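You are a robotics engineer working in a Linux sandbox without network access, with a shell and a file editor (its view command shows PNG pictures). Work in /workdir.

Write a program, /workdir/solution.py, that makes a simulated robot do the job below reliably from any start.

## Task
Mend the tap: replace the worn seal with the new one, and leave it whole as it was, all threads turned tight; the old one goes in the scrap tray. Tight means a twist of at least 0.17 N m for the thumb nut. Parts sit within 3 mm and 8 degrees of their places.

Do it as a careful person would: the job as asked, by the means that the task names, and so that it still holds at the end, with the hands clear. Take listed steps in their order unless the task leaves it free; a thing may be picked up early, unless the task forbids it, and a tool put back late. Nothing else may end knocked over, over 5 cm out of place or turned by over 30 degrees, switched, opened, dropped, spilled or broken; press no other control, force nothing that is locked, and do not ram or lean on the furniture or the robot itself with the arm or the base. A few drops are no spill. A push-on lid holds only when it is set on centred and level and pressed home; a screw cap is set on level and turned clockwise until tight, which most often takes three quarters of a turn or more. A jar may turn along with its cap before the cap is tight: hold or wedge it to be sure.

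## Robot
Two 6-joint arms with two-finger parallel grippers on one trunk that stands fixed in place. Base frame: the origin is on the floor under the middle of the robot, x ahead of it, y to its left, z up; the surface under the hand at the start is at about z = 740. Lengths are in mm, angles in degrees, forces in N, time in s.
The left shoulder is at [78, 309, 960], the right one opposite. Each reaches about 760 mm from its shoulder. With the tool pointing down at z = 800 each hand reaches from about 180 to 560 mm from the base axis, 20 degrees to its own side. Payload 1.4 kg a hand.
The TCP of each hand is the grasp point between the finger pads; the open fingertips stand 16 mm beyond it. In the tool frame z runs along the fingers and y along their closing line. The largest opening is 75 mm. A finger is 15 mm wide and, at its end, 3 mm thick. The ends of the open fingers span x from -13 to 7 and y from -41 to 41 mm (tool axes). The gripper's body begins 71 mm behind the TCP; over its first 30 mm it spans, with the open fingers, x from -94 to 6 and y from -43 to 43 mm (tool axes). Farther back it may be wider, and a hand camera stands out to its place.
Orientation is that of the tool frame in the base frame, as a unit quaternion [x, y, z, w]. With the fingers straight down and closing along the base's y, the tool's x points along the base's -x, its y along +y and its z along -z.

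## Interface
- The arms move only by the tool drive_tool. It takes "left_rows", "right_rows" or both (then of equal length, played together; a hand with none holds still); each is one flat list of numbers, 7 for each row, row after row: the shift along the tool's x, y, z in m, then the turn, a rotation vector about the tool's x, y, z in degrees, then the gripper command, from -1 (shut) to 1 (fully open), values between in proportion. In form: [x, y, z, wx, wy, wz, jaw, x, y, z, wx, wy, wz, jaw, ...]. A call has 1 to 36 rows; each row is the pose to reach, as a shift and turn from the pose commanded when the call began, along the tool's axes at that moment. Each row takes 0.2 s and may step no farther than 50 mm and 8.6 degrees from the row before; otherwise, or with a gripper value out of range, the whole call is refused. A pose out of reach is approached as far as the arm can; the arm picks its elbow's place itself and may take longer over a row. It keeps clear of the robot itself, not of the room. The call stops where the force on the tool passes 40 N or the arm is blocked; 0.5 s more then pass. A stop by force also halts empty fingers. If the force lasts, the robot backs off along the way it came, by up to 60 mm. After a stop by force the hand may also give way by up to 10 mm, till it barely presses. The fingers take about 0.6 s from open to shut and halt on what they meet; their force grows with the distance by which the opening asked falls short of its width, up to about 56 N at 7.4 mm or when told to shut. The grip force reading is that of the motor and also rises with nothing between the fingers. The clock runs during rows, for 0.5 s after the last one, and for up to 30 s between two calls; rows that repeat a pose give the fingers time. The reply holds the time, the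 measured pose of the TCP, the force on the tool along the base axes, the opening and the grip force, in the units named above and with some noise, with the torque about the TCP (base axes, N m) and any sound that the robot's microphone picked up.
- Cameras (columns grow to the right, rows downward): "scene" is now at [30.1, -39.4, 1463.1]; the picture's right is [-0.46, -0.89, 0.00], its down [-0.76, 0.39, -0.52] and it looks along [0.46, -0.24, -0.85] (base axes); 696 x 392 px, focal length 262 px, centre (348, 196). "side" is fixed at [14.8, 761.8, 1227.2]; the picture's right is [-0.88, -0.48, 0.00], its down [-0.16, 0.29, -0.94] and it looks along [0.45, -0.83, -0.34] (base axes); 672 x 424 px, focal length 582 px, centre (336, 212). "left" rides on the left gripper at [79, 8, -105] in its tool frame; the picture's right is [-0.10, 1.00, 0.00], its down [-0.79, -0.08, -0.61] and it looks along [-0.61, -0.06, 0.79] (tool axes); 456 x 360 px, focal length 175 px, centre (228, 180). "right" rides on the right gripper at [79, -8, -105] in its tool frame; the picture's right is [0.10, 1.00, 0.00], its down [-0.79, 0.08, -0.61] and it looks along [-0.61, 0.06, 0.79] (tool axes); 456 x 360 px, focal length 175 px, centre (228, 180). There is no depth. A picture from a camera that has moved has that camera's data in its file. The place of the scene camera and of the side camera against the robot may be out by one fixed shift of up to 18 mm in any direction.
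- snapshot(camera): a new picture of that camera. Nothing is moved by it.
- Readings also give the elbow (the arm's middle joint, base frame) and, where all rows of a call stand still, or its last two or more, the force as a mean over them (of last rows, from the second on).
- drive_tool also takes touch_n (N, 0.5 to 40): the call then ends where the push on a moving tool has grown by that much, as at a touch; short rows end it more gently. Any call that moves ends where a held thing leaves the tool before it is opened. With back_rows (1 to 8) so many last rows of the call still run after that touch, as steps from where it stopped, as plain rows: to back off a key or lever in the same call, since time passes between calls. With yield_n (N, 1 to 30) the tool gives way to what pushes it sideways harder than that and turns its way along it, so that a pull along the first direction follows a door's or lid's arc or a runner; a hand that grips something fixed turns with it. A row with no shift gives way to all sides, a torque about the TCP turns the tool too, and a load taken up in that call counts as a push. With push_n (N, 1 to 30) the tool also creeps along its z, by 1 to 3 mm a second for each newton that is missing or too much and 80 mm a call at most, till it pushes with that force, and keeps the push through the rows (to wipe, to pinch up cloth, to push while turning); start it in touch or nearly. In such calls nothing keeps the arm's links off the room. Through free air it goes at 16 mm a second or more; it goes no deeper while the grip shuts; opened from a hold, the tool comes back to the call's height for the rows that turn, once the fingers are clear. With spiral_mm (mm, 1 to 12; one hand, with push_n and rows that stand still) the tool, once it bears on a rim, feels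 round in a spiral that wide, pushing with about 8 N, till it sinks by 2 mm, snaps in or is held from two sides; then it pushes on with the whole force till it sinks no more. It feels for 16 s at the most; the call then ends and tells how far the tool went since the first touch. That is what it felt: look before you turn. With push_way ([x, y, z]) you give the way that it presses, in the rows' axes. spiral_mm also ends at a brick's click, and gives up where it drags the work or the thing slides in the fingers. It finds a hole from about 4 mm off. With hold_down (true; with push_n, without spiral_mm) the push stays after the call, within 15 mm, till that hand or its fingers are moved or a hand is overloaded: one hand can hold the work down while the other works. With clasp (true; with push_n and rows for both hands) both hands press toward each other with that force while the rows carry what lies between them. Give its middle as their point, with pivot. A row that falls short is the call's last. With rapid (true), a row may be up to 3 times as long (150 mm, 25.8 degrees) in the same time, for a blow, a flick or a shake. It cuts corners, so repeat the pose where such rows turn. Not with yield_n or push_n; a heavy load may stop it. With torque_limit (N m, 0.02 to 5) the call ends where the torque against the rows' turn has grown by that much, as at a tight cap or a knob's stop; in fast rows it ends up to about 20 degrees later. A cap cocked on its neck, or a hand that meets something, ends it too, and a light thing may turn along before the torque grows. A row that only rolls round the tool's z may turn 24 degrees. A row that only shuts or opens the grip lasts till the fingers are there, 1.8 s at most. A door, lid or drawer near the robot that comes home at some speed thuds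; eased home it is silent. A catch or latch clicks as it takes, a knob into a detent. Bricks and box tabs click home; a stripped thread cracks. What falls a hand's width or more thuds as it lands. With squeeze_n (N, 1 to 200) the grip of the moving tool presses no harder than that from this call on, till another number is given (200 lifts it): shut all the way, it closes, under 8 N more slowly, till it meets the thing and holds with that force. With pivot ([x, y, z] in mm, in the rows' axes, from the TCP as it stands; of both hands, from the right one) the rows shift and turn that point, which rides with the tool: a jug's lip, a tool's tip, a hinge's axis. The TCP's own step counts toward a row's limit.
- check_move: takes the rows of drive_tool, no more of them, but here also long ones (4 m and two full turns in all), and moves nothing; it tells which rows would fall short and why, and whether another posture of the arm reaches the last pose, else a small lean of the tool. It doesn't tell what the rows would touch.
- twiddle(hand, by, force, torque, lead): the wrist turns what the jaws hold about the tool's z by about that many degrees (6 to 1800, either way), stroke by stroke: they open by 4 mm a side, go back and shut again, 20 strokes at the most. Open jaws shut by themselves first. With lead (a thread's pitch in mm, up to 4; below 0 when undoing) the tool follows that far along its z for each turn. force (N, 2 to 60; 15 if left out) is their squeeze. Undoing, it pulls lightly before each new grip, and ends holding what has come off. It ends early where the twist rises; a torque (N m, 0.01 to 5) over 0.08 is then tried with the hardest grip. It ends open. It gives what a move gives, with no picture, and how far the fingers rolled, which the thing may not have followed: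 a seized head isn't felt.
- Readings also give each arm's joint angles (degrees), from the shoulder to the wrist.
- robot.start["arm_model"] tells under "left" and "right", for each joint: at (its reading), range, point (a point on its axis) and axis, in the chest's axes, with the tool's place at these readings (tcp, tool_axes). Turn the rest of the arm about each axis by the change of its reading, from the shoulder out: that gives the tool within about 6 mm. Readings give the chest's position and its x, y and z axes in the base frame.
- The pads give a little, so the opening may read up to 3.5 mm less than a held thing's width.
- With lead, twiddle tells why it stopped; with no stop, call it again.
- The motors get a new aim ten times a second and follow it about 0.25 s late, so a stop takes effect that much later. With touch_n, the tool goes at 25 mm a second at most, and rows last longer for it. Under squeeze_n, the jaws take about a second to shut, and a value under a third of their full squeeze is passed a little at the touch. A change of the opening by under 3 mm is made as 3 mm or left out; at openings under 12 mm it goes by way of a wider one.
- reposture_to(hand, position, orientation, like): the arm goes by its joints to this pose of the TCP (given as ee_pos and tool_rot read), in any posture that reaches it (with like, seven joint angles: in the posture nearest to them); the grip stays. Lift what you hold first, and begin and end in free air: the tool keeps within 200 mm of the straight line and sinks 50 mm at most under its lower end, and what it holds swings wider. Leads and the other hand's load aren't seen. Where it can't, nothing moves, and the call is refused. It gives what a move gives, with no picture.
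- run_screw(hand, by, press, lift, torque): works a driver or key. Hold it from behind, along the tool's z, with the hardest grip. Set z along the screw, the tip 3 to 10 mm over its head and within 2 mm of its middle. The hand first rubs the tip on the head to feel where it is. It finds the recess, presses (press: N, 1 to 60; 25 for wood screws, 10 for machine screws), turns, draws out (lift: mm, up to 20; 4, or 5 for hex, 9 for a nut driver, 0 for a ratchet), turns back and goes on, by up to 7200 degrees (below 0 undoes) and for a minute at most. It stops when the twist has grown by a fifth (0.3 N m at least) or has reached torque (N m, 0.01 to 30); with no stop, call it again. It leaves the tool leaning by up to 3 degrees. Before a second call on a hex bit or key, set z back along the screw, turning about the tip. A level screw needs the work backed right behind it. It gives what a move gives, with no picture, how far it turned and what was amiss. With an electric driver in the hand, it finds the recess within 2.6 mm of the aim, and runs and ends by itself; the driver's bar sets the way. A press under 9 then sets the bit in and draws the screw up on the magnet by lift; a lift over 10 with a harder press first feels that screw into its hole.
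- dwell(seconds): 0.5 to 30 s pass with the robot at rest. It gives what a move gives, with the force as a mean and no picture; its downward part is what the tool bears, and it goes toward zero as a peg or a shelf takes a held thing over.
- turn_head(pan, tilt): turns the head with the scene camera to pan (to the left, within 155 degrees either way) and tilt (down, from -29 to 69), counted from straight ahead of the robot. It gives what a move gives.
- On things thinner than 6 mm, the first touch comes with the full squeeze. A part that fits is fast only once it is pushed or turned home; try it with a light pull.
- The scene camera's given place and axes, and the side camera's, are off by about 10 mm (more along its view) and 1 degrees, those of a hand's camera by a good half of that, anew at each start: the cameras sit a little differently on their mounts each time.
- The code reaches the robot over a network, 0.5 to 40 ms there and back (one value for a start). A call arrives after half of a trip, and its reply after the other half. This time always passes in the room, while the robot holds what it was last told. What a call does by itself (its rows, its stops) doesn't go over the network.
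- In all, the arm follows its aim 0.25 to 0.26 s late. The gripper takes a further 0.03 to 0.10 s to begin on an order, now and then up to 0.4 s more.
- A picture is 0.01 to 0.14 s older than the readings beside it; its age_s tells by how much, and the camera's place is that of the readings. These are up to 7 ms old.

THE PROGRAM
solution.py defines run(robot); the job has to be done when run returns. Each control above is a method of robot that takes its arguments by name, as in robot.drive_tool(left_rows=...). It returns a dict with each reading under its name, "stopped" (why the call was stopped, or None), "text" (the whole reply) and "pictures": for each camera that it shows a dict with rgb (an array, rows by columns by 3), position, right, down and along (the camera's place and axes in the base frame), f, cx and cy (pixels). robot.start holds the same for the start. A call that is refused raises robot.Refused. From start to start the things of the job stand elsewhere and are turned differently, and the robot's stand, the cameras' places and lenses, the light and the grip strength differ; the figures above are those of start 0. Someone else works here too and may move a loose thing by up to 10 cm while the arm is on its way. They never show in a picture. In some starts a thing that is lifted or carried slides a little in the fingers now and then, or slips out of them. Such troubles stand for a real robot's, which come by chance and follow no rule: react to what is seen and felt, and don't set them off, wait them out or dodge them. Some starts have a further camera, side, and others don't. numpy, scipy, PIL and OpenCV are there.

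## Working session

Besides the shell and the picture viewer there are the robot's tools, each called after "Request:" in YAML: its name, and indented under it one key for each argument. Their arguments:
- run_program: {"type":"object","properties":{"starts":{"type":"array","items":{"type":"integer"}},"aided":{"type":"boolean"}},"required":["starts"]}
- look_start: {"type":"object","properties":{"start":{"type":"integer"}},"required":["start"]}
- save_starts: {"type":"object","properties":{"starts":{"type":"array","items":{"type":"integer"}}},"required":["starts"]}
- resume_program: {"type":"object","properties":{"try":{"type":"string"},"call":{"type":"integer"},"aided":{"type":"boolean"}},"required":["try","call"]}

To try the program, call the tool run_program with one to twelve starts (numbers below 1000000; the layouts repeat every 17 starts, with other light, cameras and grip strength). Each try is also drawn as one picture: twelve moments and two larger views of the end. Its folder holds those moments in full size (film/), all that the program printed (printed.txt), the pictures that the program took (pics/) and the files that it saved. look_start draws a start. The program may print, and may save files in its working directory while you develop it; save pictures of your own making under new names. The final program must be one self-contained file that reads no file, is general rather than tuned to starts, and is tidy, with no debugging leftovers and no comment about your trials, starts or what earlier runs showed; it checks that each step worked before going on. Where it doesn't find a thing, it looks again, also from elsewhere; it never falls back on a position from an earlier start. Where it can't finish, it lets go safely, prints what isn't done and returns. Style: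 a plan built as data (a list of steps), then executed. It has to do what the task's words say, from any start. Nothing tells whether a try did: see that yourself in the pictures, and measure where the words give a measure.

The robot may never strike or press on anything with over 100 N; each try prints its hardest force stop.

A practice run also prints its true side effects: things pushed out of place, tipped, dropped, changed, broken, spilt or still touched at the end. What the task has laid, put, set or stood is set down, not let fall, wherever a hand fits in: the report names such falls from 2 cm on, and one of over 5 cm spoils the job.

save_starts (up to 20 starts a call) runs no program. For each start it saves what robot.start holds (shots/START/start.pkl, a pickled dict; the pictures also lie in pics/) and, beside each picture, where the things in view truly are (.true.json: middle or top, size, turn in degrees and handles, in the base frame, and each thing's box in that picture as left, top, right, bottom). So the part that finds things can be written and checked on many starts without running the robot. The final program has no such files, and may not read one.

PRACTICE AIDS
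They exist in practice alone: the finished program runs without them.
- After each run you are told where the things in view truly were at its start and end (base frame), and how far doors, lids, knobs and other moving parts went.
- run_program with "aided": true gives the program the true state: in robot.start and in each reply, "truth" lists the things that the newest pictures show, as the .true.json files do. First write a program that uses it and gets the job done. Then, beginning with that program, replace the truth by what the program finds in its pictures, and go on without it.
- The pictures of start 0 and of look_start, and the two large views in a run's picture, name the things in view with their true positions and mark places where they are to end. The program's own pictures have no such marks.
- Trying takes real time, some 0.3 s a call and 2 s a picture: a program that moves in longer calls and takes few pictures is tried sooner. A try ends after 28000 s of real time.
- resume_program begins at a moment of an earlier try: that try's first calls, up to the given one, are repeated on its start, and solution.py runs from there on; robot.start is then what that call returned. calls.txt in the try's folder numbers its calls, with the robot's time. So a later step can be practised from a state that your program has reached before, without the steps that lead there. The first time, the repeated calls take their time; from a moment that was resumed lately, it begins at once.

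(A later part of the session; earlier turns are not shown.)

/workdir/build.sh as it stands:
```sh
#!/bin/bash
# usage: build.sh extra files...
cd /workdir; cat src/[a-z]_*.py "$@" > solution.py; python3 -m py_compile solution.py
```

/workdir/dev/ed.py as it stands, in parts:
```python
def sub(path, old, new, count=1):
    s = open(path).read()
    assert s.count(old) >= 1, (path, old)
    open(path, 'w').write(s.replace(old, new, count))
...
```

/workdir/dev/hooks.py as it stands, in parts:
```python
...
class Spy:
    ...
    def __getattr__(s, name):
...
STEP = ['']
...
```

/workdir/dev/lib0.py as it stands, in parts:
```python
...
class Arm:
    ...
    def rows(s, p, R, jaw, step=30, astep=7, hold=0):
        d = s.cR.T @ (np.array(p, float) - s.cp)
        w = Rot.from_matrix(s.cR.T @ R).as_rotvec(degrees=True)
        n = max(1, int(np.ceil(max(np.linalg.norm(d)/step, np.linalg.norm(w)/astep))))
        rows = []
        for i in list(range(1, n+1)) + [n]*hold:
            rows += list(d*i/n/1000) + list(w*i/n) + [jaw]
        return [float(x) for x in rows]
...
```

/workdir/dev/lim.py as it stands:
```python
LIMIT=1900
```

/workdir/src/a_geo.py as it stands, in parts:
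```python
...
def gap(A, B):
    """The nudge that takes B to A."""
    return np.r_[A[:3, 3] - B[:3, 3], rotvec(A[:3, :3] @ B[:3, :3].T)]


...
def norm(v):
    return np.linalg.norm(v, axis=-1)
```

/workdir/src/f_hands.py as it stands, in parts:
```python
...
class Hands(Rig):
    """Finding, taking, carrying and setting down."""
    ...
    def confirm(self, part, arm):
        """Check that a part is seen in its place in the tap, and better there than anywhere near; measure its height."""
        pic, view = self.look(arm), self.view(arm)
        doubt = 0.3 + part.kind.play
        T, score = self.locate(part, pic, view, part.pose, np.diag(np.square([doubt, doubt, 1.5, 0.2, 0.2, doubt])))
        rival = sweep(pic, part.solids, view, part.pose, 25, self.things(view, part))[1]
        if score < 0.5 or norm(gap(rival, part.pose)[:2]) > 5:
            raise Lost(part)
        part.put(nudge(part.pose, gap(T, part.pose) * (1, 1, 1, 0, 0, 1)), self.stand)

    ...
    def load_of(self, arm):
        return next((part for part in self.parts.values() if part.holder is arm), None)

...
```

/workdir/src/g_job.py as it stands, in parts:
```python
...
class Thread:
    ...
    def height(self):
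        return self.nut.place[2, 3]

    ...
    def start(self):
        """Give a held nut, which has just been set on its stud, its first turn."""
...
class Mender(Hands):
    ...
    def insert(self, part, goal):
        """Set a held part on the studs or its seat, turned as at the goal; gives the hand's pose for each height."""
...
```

```bash
cd /workdir && cat src/d_arm.py; cat dev/ed.py
```

```text
# ---------------------------------------------------------------- arms

PLAY = np.array([0.18, 0.08, 0.03, 0.02, 0.07, 0.07])  # how far each link trails its motor's reading
FRICTION = np.array([0.32, 1.15, 0.75, 0.65, 0.6, 0.55]) + PLAY  # how far each link trails its command
SLIP = np.array([0.12, 0.16, 0.3, 0.2, 0.12, 0.15])  # how unevenly each joint comes to rest
SAG = np.array([0.8, 1.5, 1.8, 1.3, 1.0, 0.7])  # the most by which each joint sags; more than that is a touch
STIFFNESS = np.array([80.0, 50, 100, 9.5, 8.5, 10])  # N m a radian
LAG = np.array([0, 0, 0, 0.6, 0.6, 0.6])  # by how many rows the wrist follows later than the arm
PACE = np.array([3.5, 3.5, 5, 5, 6, 7])  # how far each joint turns in a row of a long move
SHOULDER = np.eye(6)[1]
STRAIGHT, BENT = 38.0, 58.0  # the elbow is never straighter than the first, and steadier from the second on
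WIDEST = 75.0


def glide(start, end):
    """Joint angles on a straight way between two sets of them, setting off and arriving gently."""
    share = np.linspace(0, 1, int(1.5 * np.max(np.abs(end - start) / PACE)) + 4)[1:, None]
    return list(start + (end - start) * share ** 2 * (3 - 2 * share))


class Arm:
    """One arm: its kinematics, and moves in the board's frame that lead each joint by its friction."""

    def __init__(self, rig, side, index):
        start = rig.robot.start
        model = start['arm_model'][side]
        chest = pose(start['chest position'], np.transpose(start['chest axes']))
        self.rig, self.robot, self.side = rig, rig.robot, side
        self.sign = 1 if side == 'left' else -1
        self.errors = slice(6 * index, 6 * index + 6)
        self.used = [i for i, (low, high) in enumerate(model['range']) if high > low]
        self.zero = np.array(model['at'])[self.used]
        self.limits = np.array(model['range'])[self.used]
        self.pivots = apply(chest, np.array(model['point'])[self.used])
        axes = np.array(model['axis'])[self.used] @ chest[:3, :3].T
        self.axes = axes / norm(axes)[:, None]
        tool_axes = Rotation.from_matrix(np.transpose(model['tool_axes'])).as_matrix()
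        self.home = chest @ pose(model['tcp'], tool_axes) @ PADS
        self.q, self.slack = np.array(start[side + '_joint angles'], float)[self.used], np.zeros(6)
        self.note(start)
        self.command = self.forward(self.q)[0]
        self.mount_read = inv(Picture(start['pictures'][side]).read) @ self.forward(self.q)[0]
        self.mount, self.mount_score = self.mount_read, 0.0
        self.trail = np.c_[np.zeros(6), FRICTION, np.ones(6)]  # each joint's sag, friction and give under load
        self.trail_spread = np.array([np.diag([0.4, 0.25 * f, 0.25]) ** 2 for f in FRICTION])
        self.trusted = self.trail.copy()  # the same, from before the hand last came near anything
        self.way, self.turned = np.zeros(6), self.q
        self.stale = False  # whether a stop has left the commanded pose in doubt
        self.load = 0.0
        self.jaw = WIDEST
        self.travel = np.zeros(6)

    # ---- kinematics in the base frame

    def forward(self, q):
        """The hand's pose at these joint angles, and its nudge for a degree of each joint."""
        T, axes, pivots = np.eye(4), [], []
        for axis, pivot, angle in zip(self.axes, self.pivots, q - self.zero):
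            axes.append(T[:3, :3] @ axis)
            pivots.append(apply(T, pivot))
            R = rot(axis * angle)
            T = T @ pose(pivot - R @ pivot, R)
        T = T @ self.home
        return T, np.c_[np.radians(np.cross(axes, T[:3, 3] - pivots)), axes].T

    def inverse(self, goal, q):
        """The joint angles near q that come nearest to the goal, and how far off they stay."""
        for _ in range(40):
            T, J = self.forward(q)
            miss = gap(goal, T)
            if norm(miss) < 0.02:
                break
            step = np.linalg.solve(J.T @ J + 1e-3 * np.eye(6), J.T @ miss)
            q = q + step * min(1, 15 / np.abs(step).max())
        return q, norm(miss)

    def read(self, motors):
        self.q = np.clip(self.q, motors - PLAY, motors + PLAY)
        self.slack = self.q - motors

    def note(self, reply):
        q = np.array(reply[self.side + '_joint angles'], float)[self.used]
        T, J = self.forward(q)
        tcp = (T @ inv(PADS))[:3, 3]
        fine = J[:3].T @ np.linalg.solve(J[:3] @ J[:3].T + 10 * np.eye(3), reply[self.side + '_ee_pos'] - tcp)
        self.read(q + fine)
        self.opening = float(reply[self.side + '_opening'])
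        self.torque = np.array(reply[self.side + '_torque'], float)

    # ---- poses in the board's frame

    @property
    def error(self):
        return self.rig.state[self.errors]

    def pose_at(self, q):
        return inv(self.rig.board) @ self.forward(q + self.error)[0]

    @property
    def pose(self):
        return self.pose_at(self.q)

    def joints(self, T, near=None):
        """The readings at which the hand truly is at T, or None."""
        near = np.array([-self.heading(T), 35, 80, 35, 90, 0]) if near is None else near + self.error
        q, miss = self.inverse(self.rig.board @ T, near)
        inside = (q > self.limits[:, 0] + 3) & (q < self.limits[:, 1] - 3)
        return q - self.error if miss < 0.02 and inside.all() and q[2] > 22 else None

    def must_reach(self, T, near=None):
        q = self.joints(T, near)
        if q is None:
            raise Trouble(f'the {self.side} hand cannot reach its goal')
        return q

    def bend(self, *poses):
        """How far the elbow stays bent at all these poses; 0 if one is out of reach."""
        return min(0 if q is None else q[2] for q in map(self.joints, poses))

    def offset(self, T):
        return T[:2, 3] - apply(inv(self.rig.board), self.pivots[0])[:2]

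    def heading(self, T):
        """The direction from the arm's base to a pose."""
        return np.degrees(np.arctan2(*self.offset(T)[::-1]))

    # ---- moves

    def burden(self, q, way):
        """For each joint, what its sag, its friction and its give are multiplied by."""
        levers = np.degrees(self.forward(q)[1][2]) / 1000
        strain = 1 + SHOULDER * 1.5 * (np.abs(levers) - 0.45)
        return np.c_[np.ones(6), way * strain, np.degrees(levers * self.load / STIFFNESS)]

    def drive(self, q, way):
        """The command that draws the joints to q, each coming this way."""
        return q + (self.burden(q, way) * self.trail).sum(1)

    def learn(self, command, moved):
        """Improve what is known of the joints from where they came to rest in free air, or stuck."""
        if self.stale:
            return
        surprise = np.clip(command - self.drive(self.q, self.way), -1, 1)
        stuck = ~moved & (surprise * self.way > 0.2)
        self.trail_spread[stuck, 0, 0] += 0.3 * surprise[stuck] ** 2
        for j in np.flatnonzero(moved | stuck):
            h, P = self.burden(self.q, self.way)[j], self.trail_spread[j]
            gain = P @ h / (h @ P @ h + SLIP[j] ** 2)
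            self.trail[j] += gain * surprise[j]
            P -= np.outer(gain, h @ P)
        self.trail[:, 0] = np.clip(self.trail[:, 0], -SAG, SAG)

    def send(self, commands, jaw=None, **options):
        """Set the fingers to an opening, then play joint commands as rows."""
        jaw = self.jaw if jaw is None else jaw
        pace = 3 if options.get('rapid') else 1
        poses = [self.command] * (jaw != self.jaw)
        poses += between([self.command] + [self.forward(q)[0] for q in commands], 46 * pace, 8.5 * pace)
        for first in range(0, len(poses), 36):
            frame, numbers = PADS @ inv(self.command), []
            for T in poses[first:first + 36]:
                step = frame @ T @ inv(PADS)
                numbers += [*(step[:3, 3] / 1000), *rotvec(step), 2 * jaw / WIDEST - 1]
            before = self.q
            reply = self.robot.drive_tool(**{self.side + '_rows': [float(x) for x in numbers]}, **options)
            self.note(reply)
            self.command, self.jaw = T, jaw
            self.travel += np.abs(self.q - before)
            self.trail_spread[:, 0, 0] += np.minimum(0.004 * norm(self.q - before), 0.25) ** 2
            if reply['stopped']:
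                self.halt(f"was stopped: {reply['stopped']}")

    def halt(self, why):
        self.way, self.stale = np.zeros(6), True
        self.command = self.forward(self.q - self.slack)[0]
        raise Stopped(f'the {self.side} hand {why}')

    def reset(self, T):
        """Go by the joints to a pose in the base frame; from then on the commanded pose is known."""
        tcp = T @ inv(PADS)
        like = np.zeros(7)
        like[self.used] = self.q
        self.note(self.robot.reposture_to(hand=self.side, position=tcp[:3, 3].tolist(), like=like.tolist(),
                                          orientation=Rotation.from_matrix(tcp[:3, :3]).as_quat().tolist()))
        self.command, self.way, self.stale = T, np.zeros(6), False

    def line(self, since, goal, step, turn):
        """Joint angles that take the hand along a straight line."""
        path = [since]
        for T in between([self.pose_at(since), goal], step, turn):
            path.append(self.must_reach(T, path[-1]))
        return path[1:]

    def climb(self, q, z):
        """Joint angles from q up to a height: straight up while the elbow allows, then by the shoulder alone."""
        path = [q]
        while self.pose_at(q)[2, 3] < z - 1:
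            above = self.joints(raised(self.pose_at(q), 10), q)
            q = self.swung(q, 10) if above is None or above[2] < STRAIGHT else above
            path.append(q)
        return path

    def swung(self, q, rise):
        """The joint angles after the shoulder alone has lifted the hand from q."""
        return q + SHOULDER * rise / self.forward(q)[1][2, 1]

    def above(self, T, rise):
        """The pose from which the shoulder alone lowers the hand to T."""
        return self.pose_at(self.swung(self.must_reach(T, self.q), rise))

    def lead(self, path, since):
        """The commands that draw the joints along a path against friction and lag, and then hold its end."""
        commands, at, around = [], since, [since, *path, path[-1]]
        for last, q, coming in zip(around, path, around[2:]):
            moves = np.abs(q - at) > 0.15
            way = np.where(moves, np.sign(q - at), self.way)
            self.turned = np.where(way != self.way, at, self.turned)
            self.way, at = way, np.where(moves, q, at)
            commands.append(self.drive(q, way) + LAG * (coming - last) / 2)
        return commands + [self.drive(path[-1], self.way)]

    def follow(self, *paths, jaw=None, free=True, **options):
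        """Run along paths of joint angles, pausing after each; free tells that the hand ends in free air."""
        before, since, commands = self.q, self.q, []
        for path in filter(len, paths):
            commands += self.lead(path, since)
            since = path[-1]
        if commands:
            self.send(commands + commands[-1:], jaw, **options)
            self.q = self.q - (self.way != 0) * (self.slack + self.way * PLAY)
            if free and not self.stale and norm(gap(self.pose, self.pose_at(since))[:3]) > 25:
                self.halt('is held up')
            if free:
                self.learn(commands[-1], ((self.q - self.turned) * self.way > 0.4) & (np.abs(self.q - before) > 0.4))

    def move(self, goal, step=25.0, turn=5.0, **options):
        """Move along a straight line."""
        self.follow(self.line(self.q, goal, step, turn), **options)

    def dip(self, depth):
        """Lower the hand by the shoulder alone, which keeps it on a known line."""
        self.way = SHOULDER.copy()
        self.send([self.drive(self.swung(self.q, -share * depth), self.way) for share in (0.25, 0.5, 0.75, 1, 1)])

    def grip(self, jaw, **options):
        """Set the fingers while the joints rest in the middle of their friction."""
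        self.way = np.zeros(6)
        self.send([self.drive(self.q, 0)])
        self.send([self.drive(self.q, 0)], jaw, **options)

    def settle(self, goal, within, height, yaw=2.0, point=(0, 0, 0), tries=10, relent=0.14):
        """Bring a point of the hand to where it is at the goal, moving as few joints as will do.

        From the third try on, the tolerances widen by relent with each.
        """
        scale = 1 / np.array([within, within, height, 1.2, 1.2, yaw])
        offset = pose(point)
        urge = np.zeros(6)
        for count in range(tries):
            miss = gap(goal @ offset, self.pose @ offset) * scale
            if max(norm(miss[:2]), abs(miss[2]), norm(miss[3:5]), abs(miss[5])) < 1 + relent * max(count - 1, 0):
                return True
            J = both(inv(self.rig.board)) @ self.forward(self.q + self.error)[1]
            J[:3] += np.radians(np.cross(J[3:].T, self.pose[:3, :3] @ offset[:3, 3])).T
            J *= scale[:, None]
            choices = [(norm(miss) ** 2, ())]
            for joints in map(list, itertools.chain(*(itertools.combinations(range(6), n) for n in range(1, 7)))):
                step = np.zeros(6)
                step[joints] = np.linalg.lstsq(J[:, joints], miss, rcond=None)[0]
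                cost = norm(miss - J @ step) ** 2 + np.sum((J * SLIP)[:, joints] ** 2)
                choices.append((cost, tuple(step)))
            step = np.array(min(choices)[1])
            if not step.any():
                return True
            before, way = self.q, np.sign(step)
            urge = np.where(way == self.way, urge, 0)
            self.way, self.turned = way, before
            command = self.drive(self.q + step + way * urge, way)
            self.send([command] * 3)
            moved = (self.q - before) * way
            self.learn(command, moved > 0.25)
            urge = np.where((way != 0) & (moved < 0.08), urge + 0.2, 0)
        return False


def sub(path, old, new, count=1):
    s = open(path).read()
    assert s.count(old) >= 1, (path, old)
    open(path, 'w').write(s.replace(old, new, count))
def block(path, start, end, new):
    s = open(path).read()
    a = s.index(start); b = s.index(end, a + 1) if end else len(s)
    open(path, 'w').write(s[:a] + new + s[b:])
A, B, C, D, E, F, G = ('/workdir/src/' + n + '.py' for n in ('a_geo', 'b_shapes', 'c_vision', 'd_arm', 'e_rig', 'f_hands', 'g_job'))
H = '/workdir/dev/hooks.py'
```

```bash
cd /workdir && python3 - <<'E'
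import sys; sys.path.insert(0,'dev')
from ed import *
sub(F, '"""Check that a part is seen in its place in the tap, and better there than anywhere near; measure its height."""', '"""Check that a part is seen in its place in the tap, better than anywhere near; measure its height."""')
E
awk 'length>120{print FILENAME": "FNR}' src/*.py; for d in runs/02[0-6]_start*; do grep -H -i -E "left the tool|slip|STOPPED" $d/printed.txt | grep -v "forced" | cut -c1-200 | head -3; done | head -50
```

```text
runs/020_start24/printed.txt:   STOPPED 389 stopped in row 2 (left hand): the held thing left the tool; the commanded pose is now the measured one
runs/020_start24/printed.txt:   TEXT 389 stopped in row 2 (left hand): the held thing left the tool; the commanded pose is now the measured one
runs/020_start24/printed.txt:mount new seal: the left hand was stopped: stopped in row 2 (left hand): the held thing left the tool; the commanded pose is now the measured one
runs/020_start26/printed.txt:   STOPPED 101 stopped in row 5 (right hand): the held thing left the tool; the commanded pose is now the measured one
runs/020_start26/printed.txt:   TEXT 101 stopped in row 5 (right hand): the held thing left the tool; the commanded pose is now the measured one
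runs/020_start26/printed.txt:unscrew right nut: the right hand was stopped: stopped in row 5 (right hand): the held thing left the tool; the commanded pose is now the measured one
runs/020_start33/printed.txt:   STOPPED 127 stopped in row 9 (right hand): the held thing left the tool; the commanded pose is now the measured one
runs/020_start33/printed.txt:   TEXT 127 stopped in row 9 (right hand): the held thing left the tool; the commanded pose is now the measured one
runs/020_start33/printed.txt:unscrew right nut: the right hand was stopped: stopped in row 9 (right hand): the held thing left the tool; the commanded pose is now the measured one
runs/022_start34/printed.txt:   STOPPED 301 stopped in row 3 (right hand): the arm was blocked (hand on something outside); the commanded pose is now the measured one
runs/022_start34/printed.txt:   TEXT 301 stopped in row 3 (right hand): the arm was blocked (hand on something outside); the commanded pose is now the measured one
runs/022_start34/printed.txt:mount new seal: the right hand was stopped: stopped in row 3 (right hand): the arm was blocked (hand on something outside); the commanded pose is now the measured one
runs/022_start36/printed.txt:   STOPPED 331 stopped in row 7 (left hand): the arm was blocked; the commanded pose is now the measured one
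runs/022_start36/printed.txt:   TEXT 331 stopped in row 7 (left hand): the arm was blocked; the commanded pose is now the measured one
runs/022_start36/printed.txt:mount new seal: the left hand was stopped: stopped in row 7 (left hand): the arm was blocked; the commanded pose is now the measured one
runs/022_start37/printed.txt:   STOPPED 289 stopped in row 4 (left hand): the arm was blocked; the commanded pose is now the measured one
runs/022_start37/printed.txt:   TEXT 289 stopped in row 4 (left hand): the arm was blocked; the commanded pose is now the measured one
runs/022_start37/printed.txt:mount new seal: the left hand was stopped: stopped in row 4 (left hand): the arm was blocked; the commanded pose is now the measured one
runs/022_start42/printed.txt:   STOPPED 337 stopped in row 3 (left hand): the arm was blocked; the commanded pose is now the measured one
runs/022_start42/printed.txt:   TEXT 337 stopped in row 3 (left hand): the arm was blocked; the commanded pose is now the measured one
runs/022_start42/printed.txt:mount new seal: the left hand was stopped: stopped in row 3 (left hand): the arm was blocked; the commanded pose is now the measured one
runs/022_start44/printed.txt:   STOPPED 177 stopped in row 7 (right hand): the held thing left the tool; the commanded pose is now the measured one
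runs/022_start44/printed.txt:   TEXT 177 stopped in row 7 (right hand): the held thing left the tool; the commanded pose is now the measured one
runs/022_start44/printed.txt:unscrew right nut: the right hand was stopped: stopped in row 7 (right hand): the held thing left the tool; the commanded pose is now the measured one
runs/023_start52/printed.txt:   STOPPED 322 stopped in row 3 (left hand): the arm was blocked; the commanded pose is now the measured one
runs/023_start52/printed.txt:   STOPPED 653 stopped in row 9 (right hand): the held thing left the tool; the commanded pose is now the measured one
runs/023_start52/printed.txt:screw the right nut: the right hand was stopped: stopped in row 9 (right hand): the held thing left the tool; the commanded pose is now the measured one
runs/023_start55/printed.txt:   STOPPED 242 stopped in row 8 (right hand): the force on the tool passed its limit at 48 N (the readings are from after the stop); the commanded pose is now the measured
runs/023_start55/printed.txt:unscrew the right nut: the right hand was stopped: stopped in row 8 (right hand): the force on the tool passed its limit at 48 N (the readings are from after the stop); th
runs/023_start55/printed.txt:[252 492s] RECOVERED the right hand was stopped: stopped in row 8 (right hand): the force on the tool passed its limit at 48 N (the readings are from after the stop); the 
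runs/023_start59/printed.txt:   STOPPED 105 stopped in row 9 (left hand): the held thing left the tool; the commanded pose is now the measured one
runs/023_start59/printed.txt:unscrew the left nut: the left hand was stopped: stopped in row 9 (left hand): the held thing left the tool; the commanded pose is now the measured one
runs/023_start59/printed.txt:[115 246s] RECOVERED the left hand was stopped: stopped in row 9 (left hand): the held thing left the tool; the commanded pose is now the measured one
runs/023_start60/printed.txt:   STOPPED 210 stopped in row 7 (right hand): the held thing left the tool; the commanded pose is now the measured one
runs/023_start60/printed.txt:unscrew the right nut: the right hand was stopped: stopped in row 7 (right hand): the held thing left the tool; the commanded pose is now the measured one
runs/023_start60/printed.txt:[220 454s] RECOVERED the right hand was stopped: stopped in row 7 (right hand): the held thing left the tool; the commanded pose is now the measured one
runs/024_start72/printed.txt:   STOPPED 427 stopped in row 7 (left hand): the held thing left the tool; the commanded pose is now the measured one
runs/024_start72/printed.txt:screw the left nut: the left hand was stopped: stopped in row 7 (left hand): the held thing left the tool; the commanded pose is now the measured one
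runs/024_start72/printed.txt:[437 863s] RECOVERED the left hand was stopped: stopped in row 7 (left hand): the held thing left the tool; the commanded pose is now the measured one
runs/024_start78/printed.txt:   STOPPED 232 stopped in row 28 (left hand): the held thing left the tool; the commanded pose is now the measured one
runs/024_start78/printed.txt:unscrew the right nut: the left hand was stopped: stopped in row 28 (left hand): the held thing left the tool; the commanded pose is now the measured one
runs/024_start78/printed.txt:[241 585s] RECOVERED the left hand was stopped: stopped in row 28 (left hand): the held thing left the tool; the commanded pose is now the measured one
runs/025_start104/printed.txt:   STOPPED 219 stopped in row 8 (right hand): the held thing left the tool; the commanded pose is now the measured one
runs/025_start104/printed.txt:take off the flange: the right hand was stopped: stopped in row 8 (right hand): the held thing left the tool; the commanded pose is now the measured one
runs/025_start104/printed.txt:[228 485s] RECOVERED the right hand was stopped: stopped in row 8 (right hand): the held thing left the tool; the commanded pose is now the measured one
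runs/025_start107/printed.txt:   STOPPED 200 stopped in row 9 (left hand): the held thing left the tool; the commanded pose is now the measured one
runs/025_start107/printed.txt:take off the flange: the left hand was stopped: stopped in row 9 (left hand): the held thing left the tool; the commanded pose is now the measured one
runs/025_start107/printed.txt:[211 474s] RECOVERED the left hand was stopped: stopped in row 9 (left hand): the held thing left the tool; the commanded pose is now the measured one
runs/025_start113/printed.txt:   STOPPED 202 stopped in row 9 (left hand): the held thing left the tool; the commanded pose is now the measured one
runs/025_start113/printed.txt:take off the flange: the left hand was stopped: stopped in row 9 (left hand): the held thing left the tool; the commanded pose is now the measured one
```

```bash
cd /workdir && for s in 104 107 113; do echo == $s; grep -n -B6 -A22 "STOPPED" runs/025_start$s/printed.txt | cut -c1-170 | head -50; done; for d in runs/026_start*; do echo == $d; cat $d/printed.txt | cut -c1-150; done
```

```text
== 104
232-[214 458s]    flange [-0.  -0.1 84.2] [ 0.1 -0.2 -0.5] moved [0.5 0.3 0.1] score 0.86 true-est [ 0.1  0.1 -0.2] yaw -1 tilt 0
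233-[215 461s]    move r [ -0.  -0. 153.] miss [ 1.3  0.8  2.5  0.3 -0.4 -0. ] F [ 2.5  1.  -6.4] load 3.0 q3 68
234-[216 462s]    move r [ -0.  -0. 157.] miss [-0.2 -0.1  2.3  0.1 -0.2 -0. ] F [-1.2  0.2 -7.6] load 3.0 q3 68
235-[217 462s] look#34 r jump [-0.6 -0.5 -0.5] b1.00/86 s0.95/202 stand [0.2 0.4 0.2]
236-[217 462s]    flange [ -0.9  -0.7 119.8] [ 0.1 -0.3 -0.4] moved [0. 0. 0.] score 0.86 true-est [ 0.  -0.3  0.2] yaw 0 tilt 0
237-[218 464s]    move r [ -1.  -1. 169.] miss [ 0.7  0.4  3.3  0.1 -0.2 -0. ] F [-1.2 -0.8 -7.1] load 3.0 q3 65
238:   STOPPED 219 stopped in row 8 (right hand): the held thing left the tool; the commanded pose is now the measured one
239-take off the flange: the right hand was stopped: stopped in row 8 (right hand): the held thing left the tool; the commanded pose is now the measured one
240-[221 470s]    move r [  67. -104.   99.] miss [-0.3  1.3  0.2 -0.2  0.   0.1] F [ 0.9 -0.5  2.4] load 0.0 q3 69
241-[222 470s] look#35 r jump [ 1.9  1.2 -0.2] b0.91/43 s0.92/155 f0.37/106 stand [0.2 0.4 0.2]
242-[222 470s]    flange [ 0.2  0.5 84.1] [-0.   0.   0.2] moved [-0.   0.1  0.1] score 0.23 true-est [  74.8 -102.5  -84.1] yaw -40 tilt 0
243-[222 470s]    flange [ 0.1  0.4 90.3] [-0.  -0.   0.2] moved [-0.1  0.  -0.7] score 0.19 true-est [  74.9 -102.5  -90.3] yaw -40 tilt 0
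244-[222 470s]    flange [  -1.5 -267.1    4. ] [ 0.  -0.  -3.7] moved [ 0. -0. -0.] score 0.0 true-est [ 76.5 165.1  -4. ] yaw -40 tilt 0
245-[222 470s] SEARCH find flange (array([  76.2, -102.9,    0. ]), 'lean', 0, 'to', 0) 0.83 true-est [-1.2  0.9  0. ] yaw -40 tilt 0
246-[223 476s]    move r [  76. -103.   85.] miss [ 0.3  0.9  0.9  0.1 -0.2  0.2] F [-12.8  -2.3  -0.4] load 0.0 q3 62
247-[224 476s] look#36 r jump [ 1.3 -3.3  0.9] b1.00/84 s0.88/225 stand [0.1 0.4 0.3]
248-[225 481s]    move r [  76. -103.   85.] miss [ 0.4  0.9  0.2  0.1  0.1 -0.1] F [-9.3 -4.3 -1. ] load 0.0 q3 61
249-[226 481s] look#37 r jump [-1.8  5.6 -0.1] b0.92/49 s0.90/89 stand [0.1 0.3 0.3]
250-[227 485s]    move r [  76. -103.   85.] miss [-0.6  0.4 -1.4 -0.1 -0.   0. ] F [11.1  4.2 -0.7] load 0.0 q3 68
251-[228 485s] look#38 r jump [ 0.  -3.  -1.9] b0.94/66 s0.87/163 stand [0.2 0.3 0.3]
252-[228 485s] SEARCH identify flange (array([  76.2, -102.9,    0. ]), 'lean', 0, 'to', 0) 0.83 true-est [-1.2  0.9  0. ] yaw -40 tilt 0
253-[228 485s] SEARCH identify flange (array([ 70.1, -77.6,  25.7]), 'lean', 106, 'to', -10) 0.34 true-est [-22.5 -19.3  11.3] yaw -40 tilt 0
254-[228 485s] SEARCH identify flange (array([  76.5, -103.1,    0. ]), 'lean', 0, 'to', 0) 0.89 true-est [-1.5  1.1  0. ] yaw -40 tilt 0
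255-[228 485s] SEARCH identify flange (array([ -3.1, 118.9,  25.7]), 'lean', 106, 'to', 15) 0.54 true-est [  51.2 -228.3   11.3] yaw -40 tilt 0
256-[228 485s] SEARCH identify flange (array([  75.8, -102.6,    0. ]), 'lean', 0, 'to', 0) 0.89 true-est [-0.8  0.6  0. ] yaw -40 tilt 0
257-[228 485s] SEARCH identify flange (array([ 128. , -119.5,   25.7]), 'lean', 106, 'to', 161) 0.52 true-est [-26.5   8.9  11.3] yaw -40 tilt 0
258-[228 485s] SEARCH identify flange (array([  76.3, -103. ,   -0. ]), 'lean', 0, 'to', 0) 0.84 true-est [-1.3  1.   0. ] yaw -40 tilt 0
259-[228 485s] SEARCH identify flange (array([ 74.7, -81.7,  25.7]), 'lean', 106, 'to', 0) 0.39 true-est [-27.5 -20.3  11.3] yaw -40 tilt 0
260-[228 485s]    flange [  76.2 -102.9   -0.1] [ -0.    0.1 139.6] moved [-0.  -0.  -0.1] score 0.83 true-est [-1.2  0.9  0.1] yaw -40 tilt 0
== 107
218-[195 440s]    flange [-0.7 -0.1 84.6] [-0.2 -0.8 -0.7] moved [ 0. -0.  0.] score 0.84 true-est [ 0.1 -1.   0.4] yaw 0 tilt 0
219-[196 443s]    move l [ -1.   0. 151.] miss [ 1.3 -0.6  1.4 -0.2 -0.4  0. ] F [ 0.8 -0.4 -7.7] load 3.0 q3 81
220-[197 444s]    move l [ -1.   0. 155.] miss [ 1.3 -0.7  1.3 -0.2 -0.3  0. ] F [ 2.1  0.1 -7.1] load 3.0 q3 80
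221-[198 444s] look#33 l jump [-0.2  0.2 -0.8] b0.97/70 s0.94/190 stand [-0.5  0.6  0.4]
222-[198 444s]    flange [  0.6  -0.4 118.4] [-0.1 -1.1 -0.8] moved [ 0.1  0.2 -0.1] score 0.92 true-est [ 0.9 -0.6 -0.4] yaw 0 tilt 1
223-[199 445s]    move l [  0.  -0. 165.] miss [ 0.6 -0.3  1.  -0.1 -0.3  0. ] F [ 0.4 -0.1 -7.4] load 3.0 q3 78
224:   STOPPED 200 stopped in row 9 (left hand): the held thing left the tool; the commanded pose is now the measured one
225-take off the flange: the left hand was stopped: stopped in row 9 (left hand): the held thing left the tool; the commanded pose is now the measured one
226-[202 453s]    move l [ 72. 123.  83.] miss [-1.3 -0.3  1.7 -0.1 -0.3 -0.2] F [-15.2   2.9  -1.3] load 0.0 q3 48
227-[203 453s] look#34 l jump [-0.5 -1.6  1.2] b1.00/61 s0.77/185 f0.07/61 stand [-0.4  0.5  0.4]
228-[203 453s]    flange [-0.5  0.5 84. ] [-0.   0.   0.4] moved [-0.1 -0.  -0. ] score 0.12 true-est [ 80.5  61.5 -84. ] yaw 1 tilt 0
229-[203 453s]    flange [-0.3  0.5 92.9] [ 0.  -0.   0.4] moved [ 0.1 -0.   1.9] score 0.17 true-est [ 80.3  61.5 -92.9] yaw 1 tilt 0
230-[203 453s]    flange [  -1.2 -266.7    4. ] [-0.  -0.   0.9] moved [-0. -0.  0.] score 0.0 true-est [ 81.2 328.7  -4. ] yaw 1 tilt 0
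231-[203 453s] SEARCH find flange (array([80.5, 62.3,  0. ]), 'lean', 0, 'to', 0) 0.89 true-est [-0.5 -0.3  0. ] yaw 1 tilt 0
232-[204 457s]    move l [ 70. 121.  96.] miss [-0.3  0.2 -1.4  0.1  0.3  0. ] F [-14.6   3.1  -2.7] load 0.0 q3 45
233-[205 461s]    move l [81. 62. 85.] miss [-1.4 -0.2 -6.8  0.3  0.4  0.1] F [ 1.5 -0.3  2.2] load 0.0 q3 65
234-[206 461s] look#35 l jump [ 1.2 -1.4 -1.4] b1.00/51 s0.58/73 b1.00/52 s0.58/72 b1.00/52 s0.60/72 stand [-0.4  0.5  0.4]
235-[207 463s]    move l [80. 61. 86.] miss [ 0.8 -0.3  1.9  0.  -0.   0.1] F [-1.2  1.2 -3.1] load 0.0 q3 63
236-[208 469s]    move l [81. 62. 85.] miss [-0.4 -0.2 -0.9  0.   0.1 -0.1] F [ 1.1 -0.9  1.7] load 0.0 q3 65
237-[209 469s] look#36 l jump [1.3 5.2 1. ] b0.82/74 s0.75/301 b1.00/75 s0.77/311 b1.00/75 s0.78/311 stand [-0.5  0.5  0.3]
238-[210 474s]    move l [81. 62. 85.] miss [-0.5  2.  -2.   0.1  0.3  0.2] F [10.1 -2.1 -0.2] load 0.0 q3 71
239-[211 474s] look#37 l jump [-2.  -2.8 -2.9] b1.00/62 s0.66/133 b1.00/62 s0.73/131 b1.00/62 s0.73/131 stand [-0.4  0.5  0.3]
240-[211 474s] SEARCH identify flange (array([80.6, 62.2,  0. ]), 'lean', 0, 'to', 0) 0.84 true-est [-0.6 -0.2  0. ] yaw 1 tilt 0
241-[211 474s] SEARCH identify flange (array([111.7,  42. ,  25.7]), 'lean', 106, 'to', -151) 0.34 true-est [-7.2 33.4 11.3] yaw 1 tilt 0
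242-[211 474s] SEARCH identify flange (array([80.7, 62.2,  0. ]), 'lean', 0, 'to', 0) 0.89 true-est [-0.7 -0.2  0. ] yaw 1 tilt 0
243-[211 474s] SEARCH identify flange (array([65.6, 63.2, 25.7]), 'lean', 106, 'to', 0) 0.36 true-est [-13.5  -1.3  11.3] yaw 1 tilt 0
244-[211 474s] SEARCH identify flange (array([80.9, 62.6,  0. ]), 'lean', 0, 'to', 0) 0.79 true-est [-0.9 -0.6  0. ] yaw 1 tilt 0
245-[211 474s] SEARCH identify flange (array([133.5,  56.7,  25.7]), 'lean', 106, 'to', -179) 0.34 true-est [-25.6   5.3  11.3] yaw 1 tilt 0
246-[211 474s] SEARCH identify flange (array([80.4, 62.3,  0. ]), 'lean', 0, 'to', 0) 0.93 true-est [-0.4 -0.3  0. ] yaw 1 tilt 0
== 113
218-[192 457s]    flange [-0.4  0.3 84.2] [ 0.  -0.1 -0.2] moved [-0.  -0.1 -0. ] score 0.9 true-est [ 0.4 -0.3 -0.2] yaw 0 tilt 0
219-[193 458s]    settle True 1 from [-0.4 -1.   0.3] to [-0.  -0.2  0.   0.6  0.2 -0.1]
220-[198 464s]    settle True 5 from [ 0.6 -0.6  4. ] to [-0.2 -0.  -1.3  0.7  0.4 -0.1]
221-[200 466s]    grip 0 17.4 57.3 shift [0. 0. 0.]
222-[201 466s] look#34 l jump [ 0.1 -0.3 -0.1] b0.99/80 s0.95/233 stand [-0.5  0.5  0.5]
223-[201 466s]    flange [-0.4  0.1 84.2] [-0.2 -0.4 -0.3] moved [0.1 0.2 0. ] score 0.88 true-est [-0.4 -0.2  0.8] yaw 0 tilt 0
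224:   STOPPED 202 stopped in row 9 (left hand): the held thing left the tool; the commanded pose is now the measured one
225-take off the flange: the left hand was stopped: stopped in row 9 (left hand): the held thing left the tool; the commanded pose is now the measured one
226-[203 470s]    move l [  7.  -6. 179.] miss [ 2.3 -1.6  0.4 -0.3 -0.4  0. ] F [ 0.4 -0.7 -2.4] load 0.0 q3 82
227-[205 475s]    move l [ 12.  -9. 139.] miss [-0.5 -1.5 -0.  -0.2 -0.1 -0.2] F [-10.9   6.5  -2.5] load 0.0 q3 53
228-[206 475s] look#35 l jump [ 1.2 -0.3  1.6] b0.99/82 s0.88/185 f0.24/215 stand [-0.5  0.6  0.5]
229-[206 475s]    flange [-0.8  1.  84.5] [ 0.  -0.   0.3] moved [-0.2  0.5  0.5] score 0.82 true-est [-0.2 -0.  -0.5] yaw 0 tilt 0
230-[206 475s] FOUND flange [-0.77  1.03 84.49] lean 0 stand true-est [-0.2 -0.  -0.5] yaw 0 tilt 0
231-[206 475s] RECOVERED the left hand was stopped: stopped in row 9 (left hand): the held thing left the tool; the commanded pose is now the measured one
232-[206 475s] PLAN flange ('left', 'yaw', -35, 'tilt', 20, 'goal', array([ 75., 165.,   0.]), 0, 'hand yaw', -35)
233-[207 479s]    move l [ -1.   1. 170.] miss [ 0.9 -0.9 -2.  -0.   0.3 -0.2] F [ 5.9 -4.8  1.8] load 0.0 q3 82
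234-[208 479s] look#36 l jump [-1.3 -0.5 -1.2] b0.97/89 s0.90/215 f0.93/199 stand [-0.5  0.6  0.5]
235-[208 479s]    flange [-0.8  1.1 84.4] [ 0.  -0.   0.2] moved [-0.1 -0.  -0.1] score 0.93 true-est [-0.2 -0.  -0.4] yaw 0 tilt 0
236-[209 481s]    move l [ -1.   1. 156.] miss [ 0.6  0.   0.6 -0.4 -0.3  0. ] F [ 6.7 -4.5  1.4] load 0.0 q3 86
237-[210 481s] look#37 l jump [ 0.1 -0.5  0.4] b0.98/85 s0.95/210 f0.91/197 stand [-0.5  0.6  0.5]
238-[210 481s]    flange [-0.8  1.  84.4] [ 0.  -0.   0.1] moved [-0.1 -0.1  0. ] score 0.92 true-est [-0.1  0.  -0.4] yaw 0 tilt 0
239-[211 484s]    move l [ -1.   1. 126.] miss [ 0.5  0.2 -0.   0.   0.   0. ] F [-0.2 -0.3  3. ] load 0.0 q3 90
240-[212 484s] look#38 l jump [0.4 0.6 0.6] b1.00/72 s0.90/214 f0.90/194 stand [-0.4  0.6  0.5]
241-[212 484s]    flange [-0.9  0.9 84.4] [ 0.  -0.1  0.1] moved [-0.1 -0.1 -0. ] score 0.91 true-est [-0.1  0.1 -0.4] yaw 0 tilt 0
242-[213 485s]    settle True 1 from [0.3 1.3 0.7] to [-0.8  0.   0.4  0.   0.8 -0.2]
243-[216 488s]    settle True 3 from [-0.1 -0.4  4.3] to [ 1.2 -1.  -0.9 -0.1  0.4 -0.2]
244-[218 490s]    grip 0 17.4 56.8 shift [-0.  -0.1  0. ]
245-[219 490s] look#39 l jump [ 0.3  0.1 -0.1] b1.00/80 s0.93/227 stand [-0.4  0.6  0.5]
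246-[219 490s]    flange [-0.7  1.1 84.4] [-0.  -0.2  0.1] moved [-0.   0.2 -0. ] score 0.89 true-est [-0.2 -0.2  0.6] yaw 0 tilt 0
== runs/026_start114
The left nut is down and tight at 0.39 N m.
The right nut is down and tight at 0.37 N m.
The tap is mended.
== runs/026_start115
scrap the worn seal: the fingers missed the worn seal
The left nut is down and tight at 0.43 N m.
The right nut is down and tight at 0.43 N m.
The tap is mended.
== runs/026_start116
The left nut is down and tight at 0.38 N m.
The right nut is down and tight at 0.39 N m.
The tap is mended.
== runs/026_start117
The left nut is down and tight at 0.38 N m.
The right nut is down and tight at 0.34 N m.
The tap is mended.
== runs/026_start118
The left nut is down and tight at 0.36 N m.
The right nut is down and tight at 0.41 N m.
The tap is mended.
== runs/026_start119
The left nut is down and tight at 0.41 N m.
The right nut is down and tight at 0.38 N m.
The tap is mended.
== runs/026_start120
The left nut is down and tight at 0.39 N m.
The right nut is down and tight at 0.44 N m.
The tap is mended.
== runs/026_start121
scrap the worn seal: the fingers missed the worn seal
The left nut is down and tight at 0.41 N m.
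The right nut is down and tight at 0.35 N m.
The tap is mended.
== runs/026_start122
The left nut is down and tight at 0.37 N m.
The right nut is down and tight at 0.42 N m.
The tap is mended.
== runs/026_start126
mount the body: the body jams
mount the body: the body jams
mount the body: the body jams
mount the body: the body jams
mount the body: the body jams
mount the body: the body jams
Not done: mount the body, mount the flange, screw the left nut, screw the right nut, stand clear
== runs/026_start127
The left nut is down and tight at 0.41 N m.
The right nut is down and tight at 0.43 N m.
The tap is mended.
== runs/026_start128
mount the new seal: the new seal does not go home
The left nut is down and tight at 0.41 N m.
The right nut is down and tight at 0.45 N m.
The tap is mended.
```

```bash
cd /workdir && cat > dev/drop2.py <<'E'

# ======== practice: let one part fall on the way off the tap, and one on the way back
DROP, WANT, RNG = [], [], []
_cross = Hands.cross
def cross(rig, arm, goal, jaw=None):
    if not RNG:
        RNG.append(np.random.default_rng(int(abs(sum(rig.robot.start['left_joint angles']) + sum(rig.robot.start['right_ee_pos'])) * 1000)))
        WANT.extend([str(RNG[0].choice(['take_off body', 'take_off body', 'scrap worn seal', 'scrap worn seal'])), str(RNG[0].choice(['mount new seal', 'mount new seal', 'mount body', 'mount flange']))]); print('WANT', WANT)
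    load = rig.load_of(arm)
    if load and STEP[0] in WANT and STEP[0].endswith(load.name) and norm(gap(goal, arm.pose)[:2]) > 50:
        WANT.remove(STEP[0]); DROP.append(RNG[0].uniform(0.1, 0.9))
    return _cross(rig, arm, goal, jaw)
Hands.cross = cross
def dropping(s, **kw):
    key = next(k for k in kw if k.endswith('_rows')); rows = np.reshape(kw[key], (-1, 7))
    if not (DROP and np.abs(rows[:, :2]).max() > 0.045): return Spy.__getattr__(s, 'drive_tool')(**kw)
    k = max(2, int(DROP.pop() * len(rows))); rows = rows[:k + 2].copy(); rows[k - 1:, 6] = 1; print('   FORCED DROP at row', k)
    Spy.__getattr__(s, 'drive_tool')(**{key: rows.ravel().tolist()})
    r = Spy.__getattr__(s, 'drive_tool')(**{key: [0.0] * 6 + [-1.0]}); r['stopped'] = 'forced drop'; return r
Spy.drive_tool = dropping
LAST = 11
E
./build.sh dev/hooks.py dev/drop2.py dev/lim.py
```

```text
(no output)
```

Request:
run_program:
  starts: [129,130,131,132,133,134,135,136,137,138,139,140]
  aided: true

```text
start 129: the program ran to its end; ended at 885 s after 368 calls; force stops 0; side effects: none; picture: runs/028_start129/film.png
truly, at the start (base frame, mm): new seal middle [449.0, 273.0, 758.0], turned -24.0 degrees; valve body middle [516.0, 34.0, 819.0], turned -90.0 degrees; nozzle flange middle [522.0, 50.0, 865.0], turned -90.0 degrees; thumb nut middle [522.0, 96.0, 853.0], turned -90.0 degrees; thumb nut middle [522.0, 4.0, 853.0], turned -90.0 degrees; tap scrap top [522.0, -215.0, 756.0], turned -90.0 degrees; tap stand middle [522.0, 50.0, 804.0], turned -90.0 degrees; green parts board middle [522.0, 50.0, 746.0], turned -90.0 degrees; scrap tray middle [522.0, -215.0, 766.0], turned -90.0 degrees
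truly, at the end (base frame, mm): new seal middle [450.0, 274.0, 758.0], turned -24.0 degrees; valve body middle [517.0, 34.0, 819.0], turned -90.0 degrees; nozzle flange middle [523.0, 52.0, 865.0], turned -90.0 degrees; thumb nut middle [434.0, 201.0, 760.0], turned -113.0 degrees; thumb nut middle [437.0, -106.0, 760.0], turned -74.0 degrees; tap scrap top [523.0, -214.0, 756.0], turned -90.0 degrees; scrap tray middle [523.0, -214.0, 766.0], turned -90.0 degrees
                                                                                                                                                                                                                                                                                                                                                                                                                                                                                                                                                                                                                                                                                                                                                                                                                                                                                                                                                                                                                                                                                                                                                                                                                                                                                                                                                                                                                                                                                                                                                                                                                                                                                                                                                                                                                                                                                                                                                                                                       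                                                                                                                                                                                                                                                                                                                                                                                                                                                                                                                                                                                           .

start 130: the program ran to its end; ended at 1102 s after 444 calls; force stops 0; side effects: none; picture: runs/028_start130/film.png
truly, at the start (base frame, mm): new seal middle [424.0, 202.0, 758.0], turned -169.0 degrees; valve body middle [416.0, 34.0, 819.0], turned -90.0 degrees; nozzle flange middle [422.0, 50.0, 865.0], turned -90.0 degrees; thumb nut middle [422.0, 96.0, 853.0], turned -90.0 degrees; thumb nut middle [422.0, 4.0, 853.0], turned -90.0 degrees; tap scrap top [422.0, -215.0, 756.0], turned -90.0 degrees; scrap tray middle [422.0, -215.0, 766.0], turned -90.0 degrees; tap stand middle [422.0, 50.0, 804.0], turned -90.0 degrees; green parts board middle [422.0, 50.0, 746.0], turned -90.0 degrees
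truly, at the end (base frame, mm): new seal middle [424.0, 202.0, 758.0], turned -169.0 degrees; valve body middle [636.0, 76.0, 774.0], turned -69.0 degrees; nozzle flange middle [494.0, 213.0, 781.0], turned -90.0 degrees; thumb nut middle [330.0, 234.0, 760.0], turned -27.0 degrees; thumb nut middle [332.0, -129.0, 760.0], turned -133.0 degrees; worn seal middle [419.0, 52.0, 804.0], turned -88.0 degrees; tap scrap top [422.0, -215.0, 756.0], turned -90.0 degrees; scrap tray middle [422.0, -215.0, 766.0], turned -90.0 degrees; tap stand middle [419.0, 52.0, 804.0], turned -88.0 degrees; green parts board middle [422.0, 50.0, 746.0], turned -90.0 degrees; blue work t-shirt middle [605.0, 618.0, 784.0], its own corners (two of the hem, then the upper outer ends) [[699.0, 627.0, 745.0], [594.0, 599.0, 742.0], [685.0, 747.0, 752.0], [674.0, 558.0, 741.0]], the middle of its top edge [494.0, 650.0, 745.0], 12% lying open
                                                                                                                                                                                                                                                                                                                                                                                                                                                                                                                                                                                                                                                                                                                                                                                                                                                                                                                                                                                                                                                                                                                                                                                                                                                                                                                                                                                                                                                                                                                          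                                                                                                                                                                                                                                                                                                                                                                                                                                                                                                                                                                                                                                                                                                                                                                                                                                                                                                                                                                                                                                                                        .

start 131: the program ran to its end; ended at 1310 s after 703 calls; force stops 0; side effects: none; picture: runs/028_start131/film.png
truly, at the start (base frame, mm): new seal middle [329.0, 276.0, 758.0], turned -150.0 degrees; valve body middle [416.0, 34.0, 819.0], turned -90.0 degrees; nozzle flange middle [422.0, 50.0, 865.0], turned -90.0 degrees; thumb nut middle [422.0, 96.0, 853.0], turned -90.0 degrees; thumb nut middle [422.0, 4.0, 853.0], turned -90.0 degrees; tap scrap top [422.0, -215.0, 756.0], turned -90.0 degrees; tap stand middle [422.0, 50.0, 804.0], turned -90.0 degrees; green parts board middle [422.0, 50.0, 746.0], turned -90.0 degrees; scrap tray middle [422.0, -215.0, 766.0], turned -90.0 degrees
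truly, at the end (base frame, mm): new seal middle [420.0, 51.0, 804.0], turned 151.0 degrees; valve body middle [403.0, 258.0, 769.0], turned 90.0 degrees; nozzle flange middle [494.0, 216.0, 781.0], turned -89.0 degrees; thumb nut middle [335.0, 201.0, 760.0], turned -31.0 degrees; thumb nut middle [332.0, -131.0, 760.0], turned -135.0 degrees; worn seal middle [424.0, -214.0, 762.0], turned -149.0 degrees; tap scrap top [422.0, -215.0, 756.0], turned -90.0 degrees; scrap tray middle [422.0, -215.0, 766.0], turned -90.0 degrees; tap stand middle [420.0, 51.0, 804.0], turned -88.0 degrees; green parts board middle [422.0, 50.0, 746.0], turned -90.0 degrees
                                                                                                                                                                                                                                                                                                                                                                                                                                                                                                                                                                                                                                                                                                                                                                                                                                                                                                                                                                                                                                                                                                                                                                                                                                                                                                                                                                                                                                                                                                                                                                                                                                                                                                                                                                                                     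                                                                                                                                                                                                                                                                                                                                                                                                                                                                                                                                                                                                                                                                                                                                                                                             .

start 132: the program ran to its end; ended at 1354 s after 468 calls; force stops 0; side effects: none; picture: runs/028_start132/film.png
truly, at the start (base frame, mm): new seal middle [370.0, 288.0, 758.0], turned 23.0 degrees; valve body middle [466.0, 84.0, 819.0], turned -90.0 degrees; nozzle flange middle [472.0, 100.0, 865.0], turned -90.0 degrees; thumb nut middle [472.0, 146.0, 853.0], turned -90.0 degrees; thumb nut middle [472.0, 54.0, 853.0], turned -90.0 degrees; tap scrap top [472.0, -165.0, 756.0], turned -90.0 degrees; tap stand middle [472.0, 100.0, 804.0], turned -90.0 degrees; green parts board middle [472.0, 100.0, 746.0], turned -90.0 degrees; scrap tray middle [472.0, -165.0, 766.0], turned -90.0 degrees
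truly, at the end (base frame, mm): new seal middle [370.0, 288.0, 758.0], turned 23.0 degrees; valve body middle [513.0, 317.0, 779.0], turned -42.0 degrees; nozzle flange middle [544.0, 250.0, 781.0], turned -90.0 degrees; thumb nut middle [424.0, 249.0, 760.0], turned -21.0 degrees; thumb nut middle [386.0, -75.0, 760.0], turned -132.0 degrees; worn seal middle [470.0, 100.0, 804.0], turned -90.0 degrees; tap scrap top [472.0, -165.0, 756.0], turned -90.0 degrees; scrap tray middle [472.0, -165.0, 766.0], turned -90.0 degrees; tap stand middle [470.0, 100.0, 804.0], turned -90.0 degrees; green parts board middle [472.0, 100.0, 746.0], turned -90.0 degrees
                                                                                                                                                                                                                                                                                                                                                                                                                                                                                                                                                                                                                                                                                                                                                                                                                                                                                                                                                                                                                                                                                                                                                                                                                                                                                                                                                                                                                                                                                                                                                                                                                                                                                                                                                                                                     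                                                                                                                                                                                                                                                                                                                                                                                                                                                                                                                                                                                                                                                                                                                                                                                             .

start 133: the program ran to its end; ended at 775 s after 352 calls; force stops 0; side effects: tap seat worn was dropped, not set down; picture: runs/028_start133/film.png
truly, at the start (base frame, mm): new seal middle [382.0, 117.0, 758.0], turned -117.0 degrees; valve body middle [467.0, -66.0, 819.0], turned -90.0 degrees; nozzle flange middle [472.0, -50.0, 865.0], turned -90.0 degrees; thumb nut middle [472.0, -4.0, 853.0], turned -90.0 degrees; thumb nut middle [472.0, -96.0, 853.0], turned -90.0 degrees; tap scrap top [472.0, -315.0, 756.0], turned -90.0 degrees; tap stand middle [472.0, -50.0, 804.0], turned -90.0 degrees; scrap tray middle [472.0, -315.0, 766.0], turned -90.0 degrees; green parts board middle [472.0, -50.0, 746.0], turned -90.0 degrees
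truly, at the end (base frame, mm): new seal middle [382.0, 117.0, 758.0], turned -117.0 degrees; valve body middle [502.0, 93.0, 769.0], turned 0.0 degrees; nozzle flange middle [544.0, -200.0, 781.0], turned -90.0 degrees; thumb nut middle [381.0, 194.0, 760.0], turned -46.0 degrees; thumb nut middle [382.0, -230.0, 760.0], turned -152.0 degrees; worn seal middle [495.0, -195.0, 758.0], turned -125.0 degrees; tap scrap top [472.0, -315.0, 756.0], turned -90.0 degrees; scrap tray middle [472.0, -315.0, 766.0], turned -90.0 degrees; tap stand middle [472.0, -50.0, 804.0], turned -90.0 degrees; green parts board middle [472.0, -50.0, 746.0], turned -90.0 degrees; blue work t-shirt middle [655.0, 518.0, 784.0], its own corners (two of the hem, then the upper outer ends) [[749.0, 527.0, 745.0], [644.0, 499.0, 742.0], [735.0, 647.0, 752.0], [724.0, 458.0, 741.0]], the middle of its top edge [544.0, 550.0, 745.0], 12% lying open
                                                                                                                                                                                                                                                                                                                                                                                                                                                                                                                                                                                                                                                                                                                                                                                                                                                                                                                                                                                                                                                                                                                                                                                                                                                                                                                                                                                                                                                                                                                      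                                                                                                                                                                                                                                                                                                                                                                                                                                                                                                                                                                                                                                                                                                                                                                                                                                                                                                                                                                                                                                                                            .

start 134: the program ran to its end; ended at 1119 s after 457 calls; force stops 0; side effects: none; picture: runs/028_start134/film.png
truly, at the start (base frame, mm): new seal middle [462.0, 249.0, 758.0], turned 39.0 degrees; valve body middle [466.0, 34.0, 819.0], turned -90.0 degrees; nozzle flange middle [472.0, 50.0, 865.0], turned -90.0 degrees; thumb nut middle [472.0, 96.0, 853.0], turned -90.0 degrees; thumb nut middle [472.0, 4.0, 853.0], turned -90.0 degrees; tap scrap top [472.0, -215.0, 756.0], turned -90.0 degrees; scrap tray middle [472.0, -215.0, 766.0], turned -90.0 degrees; tap stand middle [472.0, 50.0, 804.0], turned -90.0 degrees; green parts board middle [472.0, 50.0, 746.0], turned -90.0 degrees
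truly, at the end (base frame, mm): new seal middle [471.0, 51.0, 804.0], turned -74.0 degrees; valve body middle [502.0, 183.0, 775.0], turned -32.0 degrees; nozzle flange middle [544.0, 215.0, 781.0], turned -90.0 degrees; thumb nut middle [383.0, 229.0, 760.0], turned -25.0 degrees; thumb nut middle [381.0, -129.0, 760.0], turned -139.0 degrees; worn seal middle [475.0, -214.0, 762.0], turned -148.0 degrees; tap scrap top [472.0, -215.0, 756.0], turned -90.0 degrees; scrap tray middle [472.0, -215.0, 766.0], turned -90.0 degrees; tap stand middle [471.0, 50.0, 804.0], turned -89.0 degrees; green parts board middle [472.0, 50.0, 746.0], turned -90.0 degrees
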